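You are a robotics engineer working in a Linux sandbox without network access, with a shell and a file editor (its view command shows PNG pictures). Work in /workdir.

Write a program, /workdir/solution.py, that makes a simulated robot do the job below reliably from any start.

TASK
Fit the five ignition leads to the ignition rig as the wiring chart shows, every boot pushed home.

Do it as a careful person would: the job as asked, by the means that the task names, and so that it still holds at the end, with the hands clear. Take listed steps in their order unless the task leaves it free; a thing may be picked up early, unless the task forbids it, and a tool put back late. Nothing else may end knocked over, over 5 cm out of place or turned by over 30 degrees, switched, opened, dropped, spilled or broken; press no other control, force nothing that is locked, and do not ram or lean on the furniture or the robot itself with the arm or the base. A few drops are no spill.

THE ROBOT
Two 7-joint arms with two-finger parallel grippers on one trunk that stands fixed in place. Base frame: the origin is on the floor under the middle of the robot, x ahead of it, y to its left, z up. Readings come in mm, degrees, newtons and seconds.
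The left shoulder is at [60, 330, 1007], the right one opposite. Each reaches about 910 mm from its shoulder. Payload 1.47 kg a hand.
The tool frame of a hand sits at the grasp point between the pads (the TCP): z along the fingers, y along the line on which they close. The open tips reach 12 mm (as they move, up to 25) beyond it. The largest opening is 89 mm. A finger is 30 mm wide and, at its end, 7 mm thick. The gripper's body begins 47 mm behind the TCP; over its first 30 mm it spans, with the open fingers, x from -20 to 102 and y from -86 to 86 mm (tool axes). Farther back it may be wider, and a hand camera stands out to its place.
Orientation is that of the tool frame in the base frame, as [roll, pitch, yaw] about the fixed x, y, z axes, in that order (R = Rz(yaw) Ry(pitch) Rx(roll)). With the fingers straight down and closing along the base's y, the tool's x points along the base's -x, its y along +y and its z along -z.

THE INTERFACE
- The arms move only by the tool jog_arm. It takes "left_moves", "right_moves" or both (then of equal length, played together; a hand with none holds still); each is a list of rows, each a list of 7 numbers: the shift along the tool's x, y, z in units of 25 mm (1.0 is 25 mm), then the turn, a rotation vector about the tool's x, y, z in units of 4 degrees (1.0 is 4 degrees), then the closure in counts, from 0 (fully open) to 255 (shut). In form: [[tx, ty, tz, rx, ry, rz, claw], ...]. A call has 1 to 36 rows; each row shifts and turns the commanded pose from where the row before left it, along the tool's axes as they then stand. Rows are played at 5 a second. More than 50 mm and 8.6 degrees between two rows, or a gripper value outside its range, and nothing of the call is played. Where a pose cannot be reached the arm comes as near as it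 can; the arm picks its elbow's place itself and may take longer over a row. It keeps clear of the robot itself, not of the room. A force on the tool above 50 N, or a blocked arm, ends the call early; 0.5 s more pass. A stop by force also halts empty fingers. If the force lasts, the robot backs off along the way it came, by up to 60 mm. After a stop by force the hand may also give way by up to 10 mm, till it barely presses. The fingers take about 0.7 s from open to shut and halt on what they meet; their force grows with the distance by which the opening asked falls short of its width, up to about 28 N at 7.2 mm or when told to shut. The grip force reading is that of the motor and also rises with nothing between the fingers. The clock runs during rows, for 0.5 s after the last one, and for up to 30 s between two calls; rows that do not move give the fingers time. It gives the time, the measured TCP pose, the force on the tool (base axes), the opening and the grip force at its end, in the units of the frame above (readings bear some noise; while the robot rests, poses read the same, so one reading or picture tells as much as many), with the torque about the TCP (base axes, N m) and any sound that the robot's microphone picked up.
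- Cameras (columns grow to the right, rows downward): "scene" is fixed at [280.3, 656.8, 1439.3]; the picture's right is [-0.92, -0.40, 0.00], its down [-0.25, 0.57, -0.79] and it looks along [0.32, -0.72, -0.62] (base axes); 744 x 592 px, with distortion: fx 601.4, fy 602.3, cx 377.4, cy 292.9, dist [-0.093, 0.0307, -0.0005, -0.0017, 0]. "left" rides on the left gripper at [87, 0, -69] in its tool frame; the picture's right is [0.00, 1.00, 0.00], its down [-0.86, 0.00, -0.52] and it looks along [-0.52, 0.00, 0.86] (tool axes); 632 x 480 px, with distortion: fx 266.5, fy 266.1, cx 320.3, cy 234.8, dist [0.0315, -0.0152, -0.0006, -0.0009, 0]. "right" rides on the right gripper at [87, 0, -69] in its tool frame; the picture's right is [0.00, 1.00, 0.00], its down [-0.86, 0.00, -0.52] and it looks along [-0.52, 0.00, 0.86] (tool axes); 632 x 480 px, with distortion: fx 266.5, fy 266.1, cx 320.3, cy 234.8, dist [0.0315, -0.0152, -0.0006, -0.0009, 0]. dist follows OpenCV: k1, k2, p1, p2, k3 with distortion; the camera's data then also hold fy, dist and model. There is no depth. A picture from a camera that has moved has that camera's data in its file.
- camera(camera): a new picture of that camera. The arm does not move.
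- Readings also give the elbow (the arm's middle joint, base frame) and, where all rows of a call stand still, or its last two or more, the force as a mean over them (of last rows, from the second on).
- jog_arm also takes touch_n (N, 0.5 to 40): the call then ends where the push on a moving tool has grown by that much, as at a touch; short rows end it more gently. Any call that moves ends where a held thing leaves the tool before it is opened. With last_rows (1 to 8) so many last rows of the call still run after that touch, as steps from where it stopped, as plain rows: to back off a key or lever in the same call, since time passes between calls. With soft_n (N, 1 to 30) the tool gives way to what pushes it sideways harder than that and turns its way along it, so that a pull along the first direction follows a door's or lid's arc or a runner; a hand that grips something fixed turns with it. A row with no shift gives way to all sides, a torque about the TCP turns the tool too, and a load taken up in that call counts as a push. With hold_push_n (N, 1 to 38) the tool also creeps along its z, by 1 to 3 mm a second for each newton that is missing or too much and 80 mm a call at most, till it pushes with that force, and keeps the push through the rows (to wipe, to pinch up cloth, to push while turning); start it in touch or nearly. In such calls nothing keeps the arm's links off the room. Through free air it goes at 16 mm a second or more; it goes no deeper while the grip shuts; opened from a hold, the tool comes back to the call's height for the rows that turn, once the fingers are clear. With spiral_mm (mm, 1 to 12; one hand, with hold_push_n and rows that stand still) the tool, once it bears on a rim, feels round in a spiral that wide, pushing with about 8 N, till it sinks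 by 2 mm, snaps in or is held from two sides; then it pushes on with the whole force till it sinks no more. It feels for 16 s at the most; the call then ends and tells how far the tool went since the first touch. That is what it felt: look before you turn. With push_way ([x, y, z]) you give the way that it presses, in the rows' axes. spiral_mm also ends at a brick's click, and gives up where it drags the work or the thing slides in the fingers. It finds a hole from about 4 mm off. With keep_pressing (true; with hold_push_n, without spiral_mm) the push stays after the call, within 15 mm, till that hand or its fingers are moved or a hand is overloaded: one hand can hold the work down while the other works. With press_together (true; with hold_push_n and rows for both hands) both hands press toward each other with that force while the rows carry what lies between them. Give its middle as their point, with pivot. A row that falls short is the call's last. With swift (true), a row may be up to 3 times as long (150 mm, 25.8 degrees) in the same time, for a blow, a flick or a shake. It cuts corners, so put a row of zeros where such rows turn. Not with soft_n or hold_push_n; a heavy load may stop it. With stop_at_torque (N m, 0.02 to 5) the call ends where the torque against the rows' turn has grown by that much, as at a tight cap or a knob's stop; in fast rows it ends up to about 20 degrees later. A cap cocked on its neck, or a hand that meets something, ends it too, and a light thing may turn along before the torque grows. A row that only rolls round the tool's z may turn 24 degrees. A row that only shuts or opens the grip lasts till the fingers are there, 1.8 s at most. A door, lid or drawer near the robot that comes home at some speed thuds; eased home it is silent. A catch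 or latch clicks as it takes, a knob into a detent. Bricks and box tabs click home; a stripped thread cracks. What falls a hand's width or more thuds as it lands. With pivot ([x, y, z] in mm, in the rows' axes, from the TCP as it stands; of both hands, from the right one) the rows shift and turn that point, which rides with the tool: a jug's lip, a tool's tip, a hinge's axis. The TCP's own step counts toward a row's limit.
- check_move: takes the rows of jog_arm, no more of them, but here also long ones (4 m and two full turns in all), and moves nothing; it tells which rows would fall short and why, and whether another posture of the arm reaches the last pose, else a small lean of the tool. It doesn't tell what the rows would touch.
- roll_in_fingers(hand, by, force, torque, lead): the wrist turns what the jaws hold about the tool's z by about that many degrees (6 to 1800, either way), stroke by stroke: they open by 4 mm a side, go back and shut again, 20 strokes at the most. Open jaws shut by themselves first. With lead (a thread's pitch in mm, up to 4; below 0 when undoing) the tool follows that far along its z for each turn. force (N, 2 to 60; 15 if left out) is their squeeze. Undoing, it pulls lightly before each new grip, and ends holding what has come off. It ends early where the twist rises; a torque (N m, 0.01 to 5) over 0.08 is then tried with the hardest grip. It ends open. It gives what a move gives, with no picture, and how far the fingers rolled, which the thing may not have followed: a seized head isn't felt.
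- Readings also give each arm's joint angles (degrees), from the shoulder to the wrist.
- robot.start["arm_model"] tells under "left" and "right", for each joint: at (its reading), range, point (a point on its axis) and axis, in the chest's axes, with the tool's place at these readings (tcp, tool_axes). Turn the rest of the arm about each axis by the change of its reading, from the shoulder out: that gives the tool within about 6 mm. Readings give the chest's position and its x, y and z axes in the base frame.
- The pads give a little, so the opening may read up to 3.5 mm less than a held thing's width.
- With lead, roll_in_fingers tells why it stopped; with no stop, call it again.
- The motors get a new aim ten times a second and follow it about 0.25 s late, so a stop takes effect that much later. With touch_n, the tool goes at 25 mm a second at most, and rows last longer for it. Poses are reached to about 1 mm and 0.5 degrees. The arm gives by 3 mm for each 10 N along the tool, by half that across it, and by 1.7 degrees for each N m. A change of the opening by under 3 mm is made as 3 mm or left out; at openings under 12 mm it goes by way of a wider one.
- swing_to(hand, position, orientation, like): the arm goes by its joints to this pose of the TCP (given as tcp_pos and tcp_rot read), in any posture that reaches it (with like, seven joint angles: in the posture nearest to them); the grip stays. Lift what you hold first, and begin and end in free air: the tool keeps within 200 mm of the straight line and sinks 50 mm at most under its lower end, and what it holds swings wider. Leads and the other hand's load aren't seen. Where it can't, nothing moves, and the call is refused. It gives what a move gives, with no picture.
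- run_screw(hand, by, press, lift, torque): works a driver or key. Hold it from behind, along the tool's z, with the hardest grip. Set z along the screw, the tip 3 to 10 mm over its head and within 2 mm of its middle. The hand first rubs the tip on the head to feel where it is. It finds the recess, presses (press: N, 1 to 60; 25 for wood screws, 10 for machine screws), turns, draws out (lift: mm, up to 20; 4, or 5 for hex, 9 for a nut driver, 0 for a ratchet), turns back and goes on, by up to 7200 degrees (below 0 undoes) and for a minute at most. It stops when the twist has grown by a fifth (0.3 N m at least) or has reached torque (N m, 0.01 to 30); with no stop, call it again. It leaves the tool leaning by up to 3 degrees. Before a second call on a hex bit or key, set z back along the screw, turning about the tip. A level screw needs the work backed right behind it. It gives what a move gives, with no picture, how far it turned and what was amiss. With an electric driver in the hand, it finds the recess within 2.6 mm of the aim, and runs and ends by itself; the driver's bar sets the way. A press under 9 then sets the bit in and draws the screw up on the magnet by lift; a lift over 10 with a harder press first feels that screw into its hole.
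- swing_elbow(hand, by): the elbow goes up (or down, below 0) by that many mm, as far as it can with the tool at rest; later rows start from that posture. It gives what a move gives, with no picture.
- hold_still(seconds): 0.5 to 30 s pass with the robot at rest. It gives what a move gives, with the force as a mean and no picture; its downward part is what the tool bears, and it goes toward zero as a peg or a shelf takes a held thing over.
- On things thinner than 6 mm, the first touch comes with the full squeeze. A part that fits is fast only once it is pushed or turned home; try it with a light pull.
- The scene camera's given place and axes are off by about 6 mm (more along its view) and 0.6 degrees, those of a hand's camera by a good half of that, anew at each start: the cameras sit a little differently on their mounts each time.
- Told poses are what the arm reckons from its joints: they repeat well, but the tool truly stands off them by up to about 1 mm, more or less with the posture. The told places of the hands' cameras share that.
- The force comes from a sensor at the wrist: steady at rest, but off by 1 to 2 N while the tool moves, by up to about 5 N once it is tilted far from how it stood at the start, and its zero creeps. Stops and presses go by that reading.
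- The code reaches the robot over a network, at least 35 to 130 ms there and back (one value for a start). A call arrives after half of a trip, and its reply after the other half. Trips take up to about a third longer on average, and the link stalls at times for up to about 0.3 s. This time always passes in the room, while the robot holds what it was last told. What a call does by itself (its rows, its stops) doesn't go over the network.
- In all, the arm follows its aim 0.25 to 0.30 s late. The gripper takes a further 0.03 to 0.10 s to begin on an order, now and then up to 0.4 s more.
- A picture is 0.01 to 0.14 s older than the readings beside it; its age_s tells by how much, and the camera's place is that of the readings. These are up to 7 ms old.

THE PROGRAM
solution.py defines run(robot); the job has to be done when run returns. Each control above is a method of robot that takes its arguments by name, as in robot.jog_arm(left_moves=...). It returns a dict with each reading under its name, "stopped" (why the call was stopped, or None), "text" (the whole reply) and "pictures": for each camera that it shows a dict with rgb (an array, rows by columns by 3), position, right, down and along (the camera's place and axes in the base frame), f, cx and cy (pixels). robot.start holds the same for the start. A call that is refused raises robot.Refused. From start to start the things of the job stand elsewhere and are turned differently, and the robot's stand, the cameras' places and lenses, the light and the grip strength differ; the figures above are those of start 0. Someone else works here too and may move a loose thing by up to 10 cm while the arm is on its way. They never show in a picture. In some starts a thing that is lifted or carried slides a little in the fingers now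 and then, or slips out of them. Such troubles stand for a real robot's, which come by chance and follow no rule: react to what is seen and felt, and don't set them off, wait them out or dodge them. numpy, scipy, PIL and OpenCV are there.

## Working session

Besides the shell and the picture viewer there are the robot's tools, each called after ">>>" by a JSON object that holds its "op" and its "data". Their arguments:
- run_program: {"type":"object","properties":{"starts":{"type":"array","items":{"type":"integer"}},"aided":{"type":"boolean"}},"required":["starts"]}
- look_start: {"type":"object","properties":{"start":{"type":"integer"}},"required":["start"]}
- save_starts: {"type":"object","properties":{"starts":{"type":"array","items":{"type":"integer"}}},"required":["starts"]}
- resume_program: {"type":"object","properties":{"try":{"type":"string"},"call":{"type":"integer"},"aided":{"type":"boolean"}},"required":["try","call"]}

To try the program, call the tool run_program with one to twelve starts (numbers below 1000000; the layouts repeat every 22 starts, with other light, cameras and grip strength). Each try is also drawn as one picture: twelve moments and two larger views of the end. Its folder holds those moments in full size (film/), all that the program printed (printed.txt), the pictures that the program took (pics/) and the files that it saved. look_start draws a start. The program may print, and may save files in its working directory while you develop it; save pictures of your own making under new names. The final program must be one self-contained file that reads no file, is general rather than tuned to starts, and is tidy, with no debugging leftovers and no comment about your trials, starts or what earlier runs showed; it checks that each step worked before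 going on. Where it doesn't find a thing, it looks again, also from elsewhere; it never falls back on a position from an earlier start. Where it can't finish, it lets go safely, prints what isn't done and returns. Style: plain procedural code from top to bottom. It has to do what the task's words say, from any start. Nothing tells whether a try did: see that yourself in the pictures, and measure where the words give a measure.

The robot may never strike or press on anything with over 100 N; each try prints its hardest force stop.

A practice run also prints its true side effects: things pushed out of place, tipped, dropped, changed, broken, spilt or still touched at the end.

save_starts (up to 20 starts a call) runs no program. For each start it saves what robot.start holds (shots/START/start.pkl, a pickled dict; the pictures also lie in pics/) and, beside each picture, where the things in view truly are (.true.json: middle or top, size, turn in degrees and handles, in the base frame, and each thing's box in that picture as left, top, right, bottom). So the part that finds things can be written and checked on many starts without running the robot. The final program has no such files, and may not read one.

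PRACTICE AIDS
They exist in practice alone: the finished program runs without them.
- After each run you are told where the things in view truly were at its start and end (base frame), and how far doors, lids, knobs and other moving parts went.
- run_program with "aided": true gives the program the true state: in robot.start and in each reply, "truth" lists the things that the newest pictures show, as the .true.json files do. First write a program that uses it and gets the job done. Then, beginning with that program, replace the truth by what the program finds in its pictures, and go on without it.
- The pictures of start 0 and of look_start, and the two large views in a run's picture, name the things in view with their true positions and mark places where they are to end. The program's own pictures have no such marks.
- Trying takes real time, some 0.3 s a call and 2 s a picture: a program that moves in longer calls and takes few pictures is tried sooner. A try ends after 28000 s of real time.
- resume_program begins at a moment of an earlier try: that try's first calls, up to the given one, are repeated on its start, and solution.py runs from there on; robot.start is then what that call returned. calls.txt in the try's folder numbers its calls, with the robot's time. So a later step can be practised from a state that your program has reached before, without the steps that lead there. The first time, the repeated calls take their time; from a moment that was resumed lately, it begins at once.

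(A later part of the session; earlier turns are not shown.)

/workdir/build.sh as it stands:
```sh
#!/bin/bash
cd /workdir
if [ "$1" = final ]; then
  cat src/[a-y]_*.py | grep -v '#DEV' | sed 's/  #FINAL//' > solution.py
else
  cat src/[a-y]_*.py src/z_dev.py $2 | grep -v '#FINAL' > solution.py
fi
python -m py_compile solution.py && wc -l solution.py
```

View /workdir/v/m1.png

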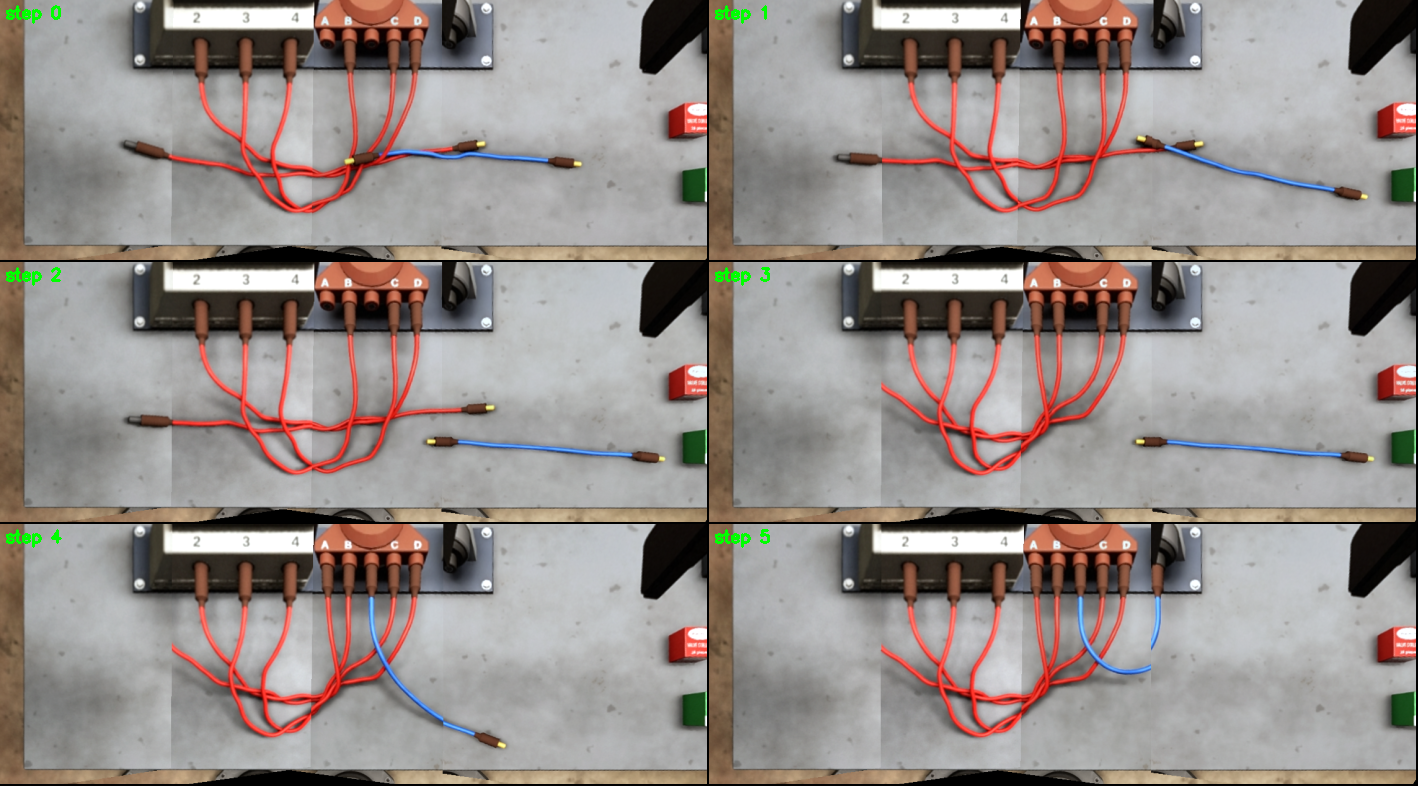

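```bash
cd /workdir && cp -r src src_v13; ./build.sh final; awk 'length>120' solution.py | wc -l; grep -c "DEV" solution.py; python -m pyflakes solution.py 2>&1 | head -3; cp solution.py old/final_candidate_5.py; diff old/final_candidate_4.py solution.py
```

```text
1608 solution.py
0
0
python3.13: No module named pyflakes
895a896,902
> def crosses_leads(heights, starts, ends, loops):
>     """Whether the middle part of a lead from each start to each end would lie across a lead beside the loops."""
>     points = starts + np.linspace(0.2, 0.8, 60)[:, None, None] * (ends - starts)
>     crowded = cv2.blur(np.minimum(heights, 1.0), (9, 9))[cells_of(points)] > 0.3
>     return np.any(crowded & (under_loops(points, loops) < 20.0), 0)
> 
> 
975a983,984
>             if lead.colour == "blue":
>                 costs += 4.0 * crosses_leads(others, followed, spots, job.seated)
1116,1117c1125,1126
< def carry_to(job, hand, place, heading, height):
<     """Drag the held part at this height to a place on the bench, turning the short way round, and lay it down there."""
---
> def drag_to(job, hand, place, heading, height):
>     """Drag the held part at this height to just over a place, turning the short way round. False if it snags."""
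1123,1124c1132,1139
<     if try_move(job, {hand: high}, step=5.0, touch_n=8.0):
<         try_move(job, {hand: low}, step=5.0, touch_n=5.0)
---
>     if not try_move(job, {hand: high}, step=5.0, touch_n=8.0):
>         return not job.reading["stopped"]
>     try_move(job, {hand: low}, step=5.0, touch_n=5.0)
>     return True
> 
> 
> def carry_to(job, hand, place, heading, height):
>     drag_to(job, hand, place, heading, height)
1127a1143,1150
> def unhook(job, hand):
>     """Swing the held end of the blue lead toward the rig and draw it out there, where the loops lie farthest apart."""
>     for x, y, heading in ((-60.0, -290.0, -75.0), (30.0, -270.0, -55.0), (70.0, -300.0, -50.0), (80.0, -370.0, -55.0)):
>         pose = pose_holding(job.held[hand], np.array([x, y, 0.0]), heading, 20.0)
>         if not try_move(job, {hand: pose}, step=5.0, touch_n=10.0):
>             break
> 
> 
1128a1152,1153
>     """Drag a lead to a better place. The blue one is unhooked if its far boot is caught between the last loops."""
>     hand, way = shift.grasp.hand, (shift.place, shift.heading, shift.height)
1131c1156,1159
<     carry_to(job, shift.grasp.hand, shift.place, shift.heading, shift.height)
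---
>     if not drag_to(job, hand, *way) and shift.grasp.part.colour == "blue" and held_point(job, hand)[1] < -280.0:
>         unhook(job, hand)
>         drag_to(job, hand, *way)
>     lay_down(job, hand)
1397a1426,1430
> def lies_across(lead, other):
>     """Whether a lead crosses another so far from its own ends that it would be carried along with it."""
>     return distances(lead.path[12:-12], other.path).min() < 2.0 * CABLE.radius
> 
> 
1419,1420c1452,1453
<         freeing = [clearing_shift(job, other, loops) for other in leads if other.colour == "blue"
<                    and other.buried < 0.5 and any(touches(other, boot.centre[None], 26.0) for boot in blocked)]
---
>         freeing = [clearing_shift(job, other, loops) for other in leads if other.colour == "blue" and other.buried < 0.5
>                    and (lies_across(other, lead) or any(touches(other, boot.centre[None], 26.0) for boot in blocked))]
```

>>> {"op": "run_program", "data": {"starts": [500049,500050,500051,500052,500053,500054,500055,500056,500057,500058,500059,500070]}}

```text
start 500049: the program ran to its end; ended at 689 s after 413 calls; force stops 0; side effects: none; picture: runs/066_start500049/film.png
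truly, at the start (base frame, mm): plug lead middle [472.0, 15.0, 744.0]; long boot middle [465.0, 288.0, 748.0], turned 1.0 degrees; short boot middle [474.0, -249.0, 747.0], turned 1.0 degrees; plug lead middle [583.0, 107.0, 746.0]; long boot middle [634.0, 375.0, 748.0], turned -11.0 degrees; short boot middle [503.0, -144.0, 748.0], turned -30.0 degrees; plug lead middle [548.0, 40.0, 744.0]; long boot middle [548.0, 314.0, 748.0], turned -1.0 degrees; short boot middle [557.0, -224.0, 747.0], turned 5.0 degrees; plug lead middle [607.0, -72.0, 744.0]; long boot middle [636.0, 200.0, 748.0], turned -7.0 degrees; short boot middle [574.0, -334.0, 747.0], turned -7.0 degrees; coil lead middle [666.0, -54.0, 744.0]; short boot middle [650.0, 114.0, 747.0], turned 5.0 degrees; short boot middle [679.0, -222.0, 747.0], turned 5.0 degrees
truly, at the end (base frame, mm): plug lead middle [589.0, -13.0, 781.0]; long boot middle [706.0, 150.0, 798.0], turned -88.0 degrees; short boot middle [710.0, -175.0, 798.0], turned 90.0 degrees; plug lead middle [569.0, -1.0, 771.0]; long boot middle [707.0, 90.0, 798.0], turned -88.0 degrees; short boot middle [710.0, -85.0, 798.0], turned 90.0 degrees; plug lead middle [577.0, 74.0, 779.0]; long boot middle [707.0, 210.0, 798.0], turned -88.0 degrees; short boot middle [710.0, -55.0, 798.0], turned 93.0 degrees; plug lead middle [570.0, -60.0, 769.0]; long boot middle [707.0, 30.0, 798.0], turned -88.0 degrees; short boot middle [710.0, -146.0, 797.0], turned 94.0 degrees; coil lead middle [621.0, -186.0, 793.0]; short boot middle [710.0, -115.0, 798.0], turned -89.0 degrees; short boot middle [709.0, -255.0, 798.0], turned 89.0 degrees; box of valve collets middle [630.0, -620.0, 756.0], turned -90.0 degrees
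All five leads are fitted.

start 500050: the program ran to its end; ended at 666 s after 432 calls; force stops 0; side effects: none; picture: runs/066_start500050/film.png
truly, at the start (base frame, mm): plug lead middle [448.0, 185.0, 746.0]; long boot middle [435.0, 459.0, 748.0], turned 0.0 degrees; short boot middle [493.0, -73.0, 754.0], turned 19.0 degrees; plug lead middle [449.0, 97.0, 744.0]; long boot middle [470.0, 370.0, 748.0], turned -4.0 degrees; short boot middle [425.0, -166.0, 747.0], turned -3.0 degrees; plug lead middle [501.0, 51.0, 744.0]; long boot middle [522.0, 324.0, 748.0], turned -5.0 degrees; short boot middle [476.0, -212.0, 747.0], turned -5.0 degrees; plug lead middle [625.0, 52.0, 744.0]; long boot middle [603.0, 325.0, 748.0], turned 4.0 degrees; short boot middle [641.0, -211.0, 747.0], turned 4.0 degrees; coil lead middle [581.0, -35.0, 744.0]; short boot middle [593.0, 133.0, 747.0], turned -5.0 degrees; short boot middle [565.0, -203.0, 747.0], turned -5.0 degrees
truly, at the end (base frame, mm): plug lead middle [520.0, 150.0, 771.0]; long boot middle [657.0, 240.0, 798.0], turned -88.0 degrees; short boot middle [660.0, 65.0, 798.0], turned 93.0 degrees; plug lead middle [527.0, 224.0, 780.0]; long boot middle [656.0, 360.0, 798.0], turned -88.0 degrees; short boot middle [660.0, 95.0, 798.0], turned 95.0 degrees; plug lead middle [540.0, 137.0, 782.0]; long boot middle [656.0, 300.0, 798.0], turned -88.0 degrees; short boot middle [660.0, -25.0, 798.0], turned 91.0 degrees; plug lead middle [523.0, 97.0, 769.0]; long boot middle [657.0, 180.0, 798.0], turned -89.0 degrees; short boot middle [660.0, 4.0, 798.0], turned 95.0 degrees; coil lead middle [571.0, -36.0, 792.0]; short boot middle [660.0, 35.0, 798.0], turned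 -89.0 degrees; short boot middle [660.0, -105.0, 798.0], turned 90.0 degrees; box of valve collets middle [580.0, -470.0, 756.0], turned -90.0 degrees
All five leads are fitted.

start 500051: the program ran to its end; ended at 717 s after 445 calls; force stops 0; side effects: none; picture: runs/066_start500051/film.png
truly, at the start (base frame, mm): plug lead middle [340.0, 14.0, 744.0]; long boot middle [326.0, 288.0, 748.0], turned 3.0 degrees; short boot middle [349.0, -249.0, 747.0], turned 5.0 degrees; plug lead middle [371.0, 109.0, 744.0]; long boot middle [375.0, 383.0, 748.0], turned -3.0 degrees; short boot middle [386.0, -153.0, 747.0], turned 9.0 degrees; plug lead middle [537.0, 222.0, 746.0]; long boot middle [568.0, 493.0, 748.0], turned -3.0 degrees; short boot middle [478.0, -35.0, 748.0], turned -19.0 degrees; plug lead middle [476.0, 55.0, 744.0]; long boot middle [509.0, 327.0, 748.0], turned -7.0 degrees; short boot middle [439.0, -206.0, 747.0], turned -7.0 degrees; coil lead middle [537.0, 67.0, 745.0]; short boot middle [466.0, 216.0, 749.0], turned 29.0 degrees; short boot middle [562.0, -98.0, 747.0], turned 1.0 degrees
truly, at the end (base frame, mm): plug lead middle [439.0, 138.0, 782.0]; long boot middle [556.0, 300.0, 798.0], turned -88.0 degrees; short boot middle [560.0, -25.0, 798.0], turned 91.0 degrees; plug lead middle [427.0, 224.0, 781.0]; long boot middle [557.0, 360.0, 797.0], turned -87.0 degrees; short boot middle [560.0, 95.0, 798.0], turned 93.0 degrees; plug lead middle [427.0, 104.0, 769.0]; long boot middle [556.0, 180.0, 798.0], turned -90.0 degrees; short boot middle [559.0, 4.0, 797.0], turned 103.0 degrees; plug lead middle [420.0, 150.0, 770.0]; long boot middle [557.0, 240.0, 798.0], turned -88.0 degrees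; short boot middle [560.0, 65.0, 798.0], turned 91.0 degrees; coil lead middle [471.0, -36.0, 791.0]; short boot middle [560.0, 35.0, 798.0], turned -88.0 degrees; short boot middle [560.0, -105.0, 798.0], turned 92.0 degrees; box of valve collets middle [480.0, -470.0, 756.0], turned -90.0 degrees
All five leads are fitted.

start 500052: the program ran to its end; ended at 819 s after 465 calls; force stops 0; side effects: none; picture: runs/066_start500052/film.png
truly, at the start (base frame, mm): plug lead middle [421.0, 110.0, 744.0]; long boot middle [412.0, 384.0, 748.0], turned 1.0 degrees; short boot middle [424.0, -154.0, 747.0], turned 1.0 degrees; plug lead middle [564.0, 47.0, 748.0]; long boot middle [587.0, 321.0, 748.0], turned -5.0 degrees; short boot middle [527.0, -214.0, 748.0], turned 171.0 degrees; plug lead middle [556.0, 236.0, 745.0]; long boot middle [484.0, 499.0, 748.0], turned 9.0 degrees; short boot middle [644.0, -12.0, 748.0], turned 13.0 degrees; plug lead middle [530.0, 157.0, 746.0]; long boot middle [562.0, 429.0, 749.0], turned -12.0 degrees; short boot middle [508.0, -105.0, 747.0], turned -1.0 degrees; coil lead middle [619.0, 62.0, 744.0]; short boot middle [620.0, 231.0, 747.0], turned 0.0 degrees; short boot middle [610.0, -106.0, 747.0], turned -3.0 degrees
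truly, at the end (base frame, mm): plug lead middle [534.0, 128.0, 776.0]; long boot middle [657.0, 180.0, 798.0], turned -91.0 degrees; short boot middle [660.0, 4.0, 798.0], turned 95.0 degrees; plug lead middle [541.0, 136.0, 773.0]; long boot middle [656.0, 299.0, 798.0], turned 91.0 degrees; short boot middle [660.0, -24.0, 798.0], turned 87.0 degrees; plug lead middle [520.0, 151.0, 769.0]; long boot middle [656.0, 240.0, 798.0], turned -90.0 degrees; short boot middle [660.0, 65.0, 798.0], turned 93.0 degrees; plug lead middle [530.0, 217.0, 771.0]; long boot middle [656.0, 360.0, 798.0], turned -87.0 degrees; short boot middle [660.0, 95.0, 797.0], turned 99.0 degrees; coil lead middle [571.0, -36.0, 791.0]; short boot middle [660.0, 35.0, 798.0], turned -88.0 degrees; short boot middle [660.0, -105.0, 798.0], turned 90.0 degrees; box of valve collets middle [580.0, -470.0, 756.0], turned -90.0 degrees
Trying again, as a finger came down on something.
All five leads are fitted.

start 500053: the program ran to its end; ended at 697 s after 431 calls; force stops 0; side effects: none; picture: runs/066_start500053/film.png
truly, at the start (base frame, mm): plug lead middle [389.0, 36.0, 746.0]; long boot middle [362.0, 308.0, 748.0], turned 3.0 degrees; short boot middle [441.0, -222.0, 753.0], turned 21.0 degrees; plug lead middle [405.0, -32.0, 744.0]; long boot middle [426.0, 241.0, 748.0], turned -5.0 degrees; short boot middle [367.0, -293.0, 747.0], turned -11.0 degrees; plug lead middle [485.0, -54.0, 748.0]; long boot middle [541.0, 214.0, 749.0], turned -17.0 degrees; short boot middle [427.0, -311.0, 747.0], turned 166.0 degrees; plug lead middle [493.0, 15.0, 745.0]; long boot middle [500.0, 289.0, 749.0], turned -2.0 degrees; short boot middle [498.0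, -246.0, 748.0], turned 8.0 degrees; coil lead middle [551.0, -94.0, 744.0]; short boot middle [558.0, 74.0, 747.0], turned -3.0 degrees; short boot middle [540.0, -262.0, 747.0], turned -3.0 degrees
truly, at the end (base frame, mm): plug lead middle [486.0, 104.0, 785.0]; long boot middle [607.0, 260.0, 798.0], turned -87.0 degrees; short boot middle [610.0, -5.0, 798.0], turned 91.0 degrees; plug lead middle [489.0, 47.0, 784.0]; long boot middle [606.0, 200.0, 798.0], turned -88.0 degrees; short boot middle [609.0, -125.0, 798.0], turned 90.0 degrees; plug lead middle [471.0, 46.0, 771.0]; long boot middle [606.0, 140.0, 798.0], turned -91.0 degrees; short boot middle [610.0, -35.0, 798.0], turned -91.0 degrees; plug lead middle [472.0, 8.0, 770.0]; long boot middle [607.0, 80.0, 798.0], turned -86.0 degrees; short boot middle [609.0, -96.0, 797.0], turned 94.0 degrees; coil lead middle [521.0, -136.0, 794.0]; short boot middle [610.0, -65.0, 798.0], turned -88.0 degrees; short boot middle [610.0, -205.0, 798.0], turned 87.0 degrees; box of valve collets middle [530.0, -570.0, 756.0], turned -90.0 degrees
All five leads are fitted.

start 500054: the program ran to its end; ended at 671 s after 402 calls; force stops 0; side effects: none; picture: runs/066_start500054/film.png
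truly, at the start (base frame, mm): plug lead middle [459.0, 143.0, 744.0]; long boot middle [475.0, 417.0, 748.0], turned -4.0 degrees; short boot middle [440.0, -120.0, 747.0], turned -4.0 degrees; plug lead middle [521.0, -97.0, 746.0]; long boot middle [483.0, 174.0, 748.0], turned 3.0 degrees; short boot middle [574.0, -355.0, 747.0], turned 13.0 degrees; plug lead middle [514.0, -1.0, 748.0]; long boot middle [494.0, 270.0, 748.0], turned 11.0 degrees; short boot middle [495.0, -264.0, 748.0], turned 175.0 degrees; plug lead middle [624.0, -63.0, 744.0]; long boot middle [618.0, 211.0, 748.0], turned 1.0 degrees; short boot middle [624.0, -327.0, 747.0], turned 1.0 degrees; coil lead middle [587.0, -65.0, 744.0]; short boot middle [579.0, 103.0, 747.0], turned 2.0 degrees; short boot middle [592.0, -234.0, 747.0], turned 2.0 degrees
truly, at the end (base frame, mm): plug lead middle [519.0, 49.0, 772.0]; long boot middle [656.0, 140.0, 798.0], turned -89.0 degrees; short boot middle [660.0, -35.0, 798.0], turned 90.0 degrees; plug lead middle [540.0, 37.0, 782.0]; long boot middle [656.0, 200.0, 798.0], turned -85.0 degrees; short boot middle [660.0, -125.0, 798.0], turned 91.0 degrees; plug lead middle [525.0, 124.0, 784.0]; long boot middle [656.0, 260.0, 798.0], turned -92.0 degrees; short boot middle [659.0, -5.0, 798.0], turned -90.0 degrees; plug lead middle [522.0, -2.0, 769.0]; long boot middle [657.0, 80.0, 798.0], turned -88.0 degrees; short boot middle [660.0, -96.0, 798.0], turned 94.0 degrees; coil lead middle [570.0, -134.0, 795.0]; short boot middle [659.0, -65.0, 798.0], turned -91.0 degrees; short boot middle [660.0, -205.0, 798.0], turned -90.0 degrees; box of valve collets middle [580.0, -570.0, 756.0], turned -90.0 degrees
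All five leads are fitted.

start 500055: the program ran to its end; ended at 800 s after 447 calls; force stops 0; side effects: none; picture: runs/066_start500055/film.png
truly, at the start (base frame, mm): plug lead middle [438.0, 24.0, 744.0]; long boot middle [428.0, 298.0, 748.0], turned 1.0 degrees; short boot middle [441.0, -240.0, 747.0], turned 1.0 degrees; plug lead middle [541.0, -61.0, 744.0]; long boot middle [578.0, 210.0, 755.0], turned -6.0 degrees; short boot middle [526.0, -324.0, 747.0], turned -1.0 degrees; plug lead middle [638.0, 89.0, 771.0]; long boot middle [636.0, 356.0, 748.0], turned 174.0 degrees; short boot middle [714.0, -153.0, 814.0], turned 25.0 degrees; plug lead middle [579.0, 86.0, 744.0]; long boot middle [571.0, 359.0, 748.0], turned -2.0 degrees; short boot middle [565.0, -177.0, 747.0], turned -9.0 degrees; coil lead middle [603.0, -137.0, 744.0]; short boot middle [597.0, 31.0, 748.0], turned 3.0 degrees; short boot middle [612.0, -306.0, 747.0], turned 4.0 degrees
truly, at the end (base frame, mm): plug lead middle [527.0, 124.0, 779.0]; long boot middle [656.0, 260.0, 798.0], turned -88.0 degrees; short boot middle [660.0, -5.0, 798.0], turned 94.0 degrees; plug lead middle [520.0, -10.0, 768.0]; long boot middle [657.0, 80.0, 798.0], turned -89.0 degrees; short boot middle [659.0, -96.0, 798.0], turned 94.0 degrees; plug lead middle [540.0, 37.0, 781.0]; long boot middle [657.0, 200.0, 798.0], turned -88.0 degrees; short boot middle [660.0, -125.0, 798.0], turned 91.0 degrees; plug lead middle [519.0, 49.0, 771.0]; long boot middle [656.0, 140.0, 798.0], turned -88.0 degrees; short boot middle [660.0, -35.0, 798.0], turned 93.0 degrees; coil lead middle [571.0, -136.0, 792.0]; short boot middle [660.0, -65.0, 798.0], turned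 -88.0 degrees; short boot middle [660.0, -205.0, 798.0], turned 90.0 degrees; box of valve collets middle [580.0, -570.0, 756.0], turned -90.0 degrees
All five leads are fitted.

start 500056: the program ran to its end; ended at 831 s after 466 calls; force stops 0; side effects: none; picture: runs/066_start500056/film.png
truly, at the start (base frame, mm): plug lead middle [404.0, 91.0, 744.0]; long boot middle [428.0, 364.0, 748.0], turned -8.0 degrees; short boot middle [386.0, -172.0, 747.0], turned -4.0 degrees; plug lead middle [470.0, -114.0, 749.0]; long boot middle [380.0, 144.0, 748.0], turned -155.0 degrees; short boot middle [533.0, -370.0, 748.0], turned 3.0 degrees; plug lead middle [445.0, -20.0, 744.0]; long boot middle [448.0, 254.0, 748.0], turned 4.0 degrees; short boot middle [440.0, -283.0, 747.0], turned 5.0 degrees; plug lead middle [525.0, 10.0, 746.0]; long boot middle [502.0, 282.0, 748.0], turned 0.0 degrees; short boot middle [599.0, -241.0, 748.0], turned 13.0 degrees; coil lead middle [557.0, -69.0, 744.0]; short boot middle [535.0, 98.0, 747.0], turned 7.0 degrees; short boot middle [576.0, -236.0, 748.0], turned 8.0 degrees
truly, at the end (base frame, mm): plug lead middle [470.0, -1.0, 772.0]; long boot middle [607.0, 90.0, 798.0], turned -89.0 degrees; short boot middle [610.0, -85.0, 798.0], turned 91.0 degrees; plug lead middle [470.0, -57.0, 772.0]; long boot middle [607.0, 30.0, 798.0], turned 90.0 degrees; short boot middle [610.0, -146.0, 798.0], turned 89.0 degrees; plug lead middle [477.0, 74.0, 780.0]; long boot middle [606.0, 210.0, 798.0], turned -87.0 degrees; short boot middle [610.0, -55.0, 798.0], turned 92.0 degrees; plug lead middle [489.0, -13.0, 783.0]; long boot middle [606.0, 149.0, 798.0], turned -89.0 degrees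; short boot middle [610.0, -175.0, 798.0], turned 91.0 degrees; coil lead middle [521.0, -185.0, 794.0]; short boot middle [610.0, -115.0, 798.0], turned -89.0 degrees; short boot middle [610.0, -255.0, 798.0], turned 91.0 degrees; box of valve collets middle [530.0, -620.0, 756.0], turned -90.0 degrees
All five leads are fitted.

start 500057: the program ran to its end; ended at 790 s after 465 calls; force stops 0; side effects: none; picture: runs/066_start500057/film.png
truly, at the start (base frame, mm): plug lead middle [476.0, 59.0, 744.0]; long boot middle [467.0, 332.0, 748.0], turned 1.0 degrees; short boot middle [480.0, -205.0, 747.0], turned 1.0 degrees; plug lead middle [561.0, -112.0, 746.0]; long boot middle [507.0, 157.0, 748.0], turned 8.0 degrees; short boot middle [598.0, -372.0, 747.0], turned 6.0 degrees; plug lead middle [543.0, 56.0, 744.0]; long boot middle [549.0, 329.0, 748.0], turned 0.0 degrees; short boot middle [501.0, -203.0, 747.0], turned -13.0 degrees; plug lead middle [604.0, -60.0, 748.0]; long boot middle [629.0, 212.0, 748.0], turned 179.0 degrees; short boot middle [533.0, -311.0, 748.0], turned -25.0 degrees; coil lead middle [640.0, -136.0, 744.0]; short boot middle [651.0, 32.0, 747.0], turned -4.0 degrees; short boot middle [626.0, -304.0, 747.0], turned -4.0 degrees
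truly, at the end (base frame, mm): plug lead middle [589.0, -14.0, 782.0]; long boot middle [707.0, 150.0, 798.0], turned -88.0 degrees; short boot middle [709.0, -175.0, 798.0], turned 91.0 degrees; plug lead middle [569.0, 0.0, 772.0]; long boot middle [707.0, 90.0, 798.0], turned -88.0 degrees; short boot middle [710.0, -85.0, 798.0], turned 90.0 degrees; plug lead middle [577.0, 74.0, 779.0]; long boot middle [706.0, 210.0, 797.0], turned -87.0 degrees; short boot middle [710.0, -55.0, 798.0], turned 94.0 degrees; plug lead middle [571.0, -60.0, 770.0]; long boot middle [707.0, 30.0, 798.0], turned 88.0 degrees; short boot middle [710.0, -146.0, 798.0], turned 92.0 degrees; coil lead middle [620.0, -185.0, 793.0]; short boot middle [710.0, -115.0, 798.0], turned -88.0 degrees; short boot middle [709.0, -255.0, 798.0], turned 93.0 degrees; box of valve collets middle [630.0, -620.0, 756.0], turned -90.0 degrees
Trying again, as the lead does not lie free.
All five leads are fitted.

start 500058: the program ran to its end; ended at 1213 s after 628 calls; force stops 0; side effects: none; picture: runs/066_start500058/film.png
truly, at the start (base frame, mm): plug lead middle [381.0, -2.0, 744.0]; long boot middle [366.0, 272.0, 748.0], turned 2.0 degrees; short boot middle [389.0, -266.0, 747.0], turned 2.0 degrees; plug lead middle [444.0, -90.0, 744.0]; long boot middle [419.0, 183.0, 748.0], turned 5.0 degrees; short boot middle [479.0, -352.0, 747.0], turned 11.0 degrees; plug lead middle [493.0, 2.0, 747.0]; long boot middle [466.0, 274.0, 748.0], turned 0.0 degrees; short boot middle [562.0, -250.0, 748.0], turned 9.0 degrees; plug lead middle [565.0, 67.0, 744.0]; long boot middle [597.0, 339.0, 748.0], turned -8.0 degrees; short boot middle [513.0, -190.0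, 748.0], turned -15.0 degrees; coil lead middle [531.0, -152.0, 747.0]; short boot middle [504.0, 13.0, 747.0], turned 12.0 degrees; short boot middle [534.0, -320.0, 747.0], turned -180.0 degrees
truly, at the end (base frame, mm): plug lead middle [469.0, -1.0, 772.0]; long boot middle [606.0, 90.0, 798.0], turned -89.0 degrees; short boot middle [610.0, -85.0, 798.0], turned 90.0 degrees; plug lead middle [470.0, -60.0, 770.0]; long boot middle [607.0, 30.0, 798.0], turned -89.0 degrees; short boot middle [610.0, -146.0, 798.0], turned 94.0 degrees; plug lead middle [493.0, -14.0, 770.0]; long boot middle [607.0, 150.0, 798.0], turned -87.0 degrees; short boot middle [610.0, -175.0, 797.0], turned 93.0 degrees; plug lead middle [477.0, 77.0, 775.0]; long boot middle [606.0, 210.0, 798.0], turned -87.0 degrees; short boot middle [609.0, -55.0, 798.0], turned 93.0 degrees; coil lead middle [521.0, -186.0, 792.0]; short boot middle [610.0, -115.0, 798.0], turned -90.0 degrees; short boot middle [610.0, -255.0, 798.0], turned -92.0 degrees; box of valve collets middle [530.0, -620.0, 756.0], turned -90.0 degrees
Trying again, as a finger came down on something.
Trying again, as the lead slipped out of the right hand.
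Trying again, as the lead slipped out of the right hand.
All five leads are fitted.

start 500059: the program ran to its end; ended at 738 s after 454 calls; force stops 0; side effects: none; picture: runs/066_start500059/film.png
truly, at the start (base frame, mm): plug lead middle [480.0, -14.0, 744.0]; long boot middle [532.0, 255.0, 748.0], turned -12.0 degrees; short boot middle [425.0, -272.0, 747.0], turned -12.0 degrees; plug lead middle [402.0, 174.0, 744.0]; long boot middle [388.0, 448.0, 748.0], turned 2.0 degrees; short boot middle [409.0, -90.0, 747.0], turned 2.0 degrees; plug lead middle [565.0, -7.0, 744.0]; long boot middle [587.0, 266.0, 748.0], turned -6.0 degrees; short boot middle [540.0, -269.0, 747.0], turned -5.0 degrees; plug lead middle [546.0, 136.0, 745.0]; long boot middle [581.0, 408.0, 748.0], turned -8.0 degrees; short boot middle [517.0, -126.0, 748.0], turned -13.0 degrees; coil lead middle [537.0, -30.0, 746.0]; short boot middle [606.0, 123.0, 748.0], turned -35.0 degrees; short boot middle [465.0, -182.0, 747.0], turned -25.0 degrees
truly, at the end (base frame, mm): plug lead middle [490.0, 86.0, 781.0]; long boot middle [607.0, 250.0, 798.0], turned -88.0 degrees; short boot middle [610.0, -75.0, 798.0], turned 92.0 degrees; plug lead middle [478.0, 174.0, 779.0]; long boot middle [607.0, 310.0, 798.0], turned -87.0 degrees; short boot middle [610.0, 45.0, 798.0], turned 92.0 degrees; plug lead middle [470.0, 100.0, 772.0]; long boot middle [607.0, 190.0, 798.0], turned -88.0 degrees; short boot middle [610.0, 15.0, 798.0], turned 90.0 degrees; plug lead middle [471.0, 43.0, 768.0]; long boot middle [607.0, 130.0, 798.0], turned -89.0 degrees; short boot middle [610.0, -45.0, 798.0], turned 99.0 degrees; coil lead middle [521.0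, -86.0, 791.0]; short boot middle [610.0, -15.0, 798.0], turned -88.0 degrees; short boot middle [609.0, -155.0, 798.0], turned 89.0 degrees; box of valve collets middle [530.0, -520.0, 756.0], turned -90.0 degrees
All five leads are fitted.

start 500070: the program ran to its end; ended at 793 s after 470 calls; force stops 0; side effects: none; picture: runs/066_start500070/film.png
truly, at the start (base frame, mm): plug lead middle [421.0, 149.0, 744.0]; long boot middle [417.0, 423.0, 748.0], turned 0.0 degrees; short boot middle [418.0, -115.0, 747.0], turned 0.0 degrees; plug lead middle [503.0, 2.0, 744.0]; long boot middle [477.0, 275.0, 748.0], turned 5.0 degrees; short boot middle [540.0, -260.0, 747.0], turned 10.0 degrees; plug lead middle [558.0, 66.0, 746.0]; long boot middle [603.0, 329.0, 748.0], turned 0.0 degrees; short boot middle [420.0, -149.0, 748.0], turned -55.0 degrees; plug lead middle [583.0, -14.0, 746.0]; long boot middle [538.0, 256.0, 748.0], turned 7.0 degrees; short boot middle [626.0, -274.0, 747.0], turned 10.0 degrees; coil lead middle [617.0, 18.0, 748.0]; short boot middle [640.0, 185.0, 747.0], turned 178.0 degrees; short boot middle [574.0, -144.0, 748.0], turned -20.0 degrees
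truly, at the end (base frame, mm): plug lead middle [520.0, 43.0, 769.0]; long boot middle [657.0, 130.0, 798.0], turned -89.0 degrees; short boot middle [660.0, -46.0, 798.0], turned 95.0 degrees; plug lead middle [527.0, 175.0, 780.0]; long boot middle [657.0, 310.0, 798.0], turned -89.0 degrees; short boot middle [660.0, 45.0, 798.0], turned 93.0 degrees; plug lead middle [538.0, 86.0, 782.0]; long boot middle [657.0, 250.0, 798.0], turned -89.0 degrees; short boot middle [660.0, -75.0, 798.0], turned -94.0 degrees; plug lead middle [519.0, 99.0, 772.0]; long boot middle [656.0, 190.0, 798.0], turned -88.0 degrees; short boot middle [660.0, 15.0, 798.0], turned 91.0 degrees; coil lead middle [572.0, -85.0, 794.0]; short boot middle [660.0, -15.0, 798.0], turned 90.0 degrees; short boot middle [660.0, -155.0, 798.0], turned 90.0 degrees; box of valve collets middle [580.0, -520.0, 756.0], turned -90.0 degrees
Trying again, as a finger came down on something.
All five leads are fitted.
```

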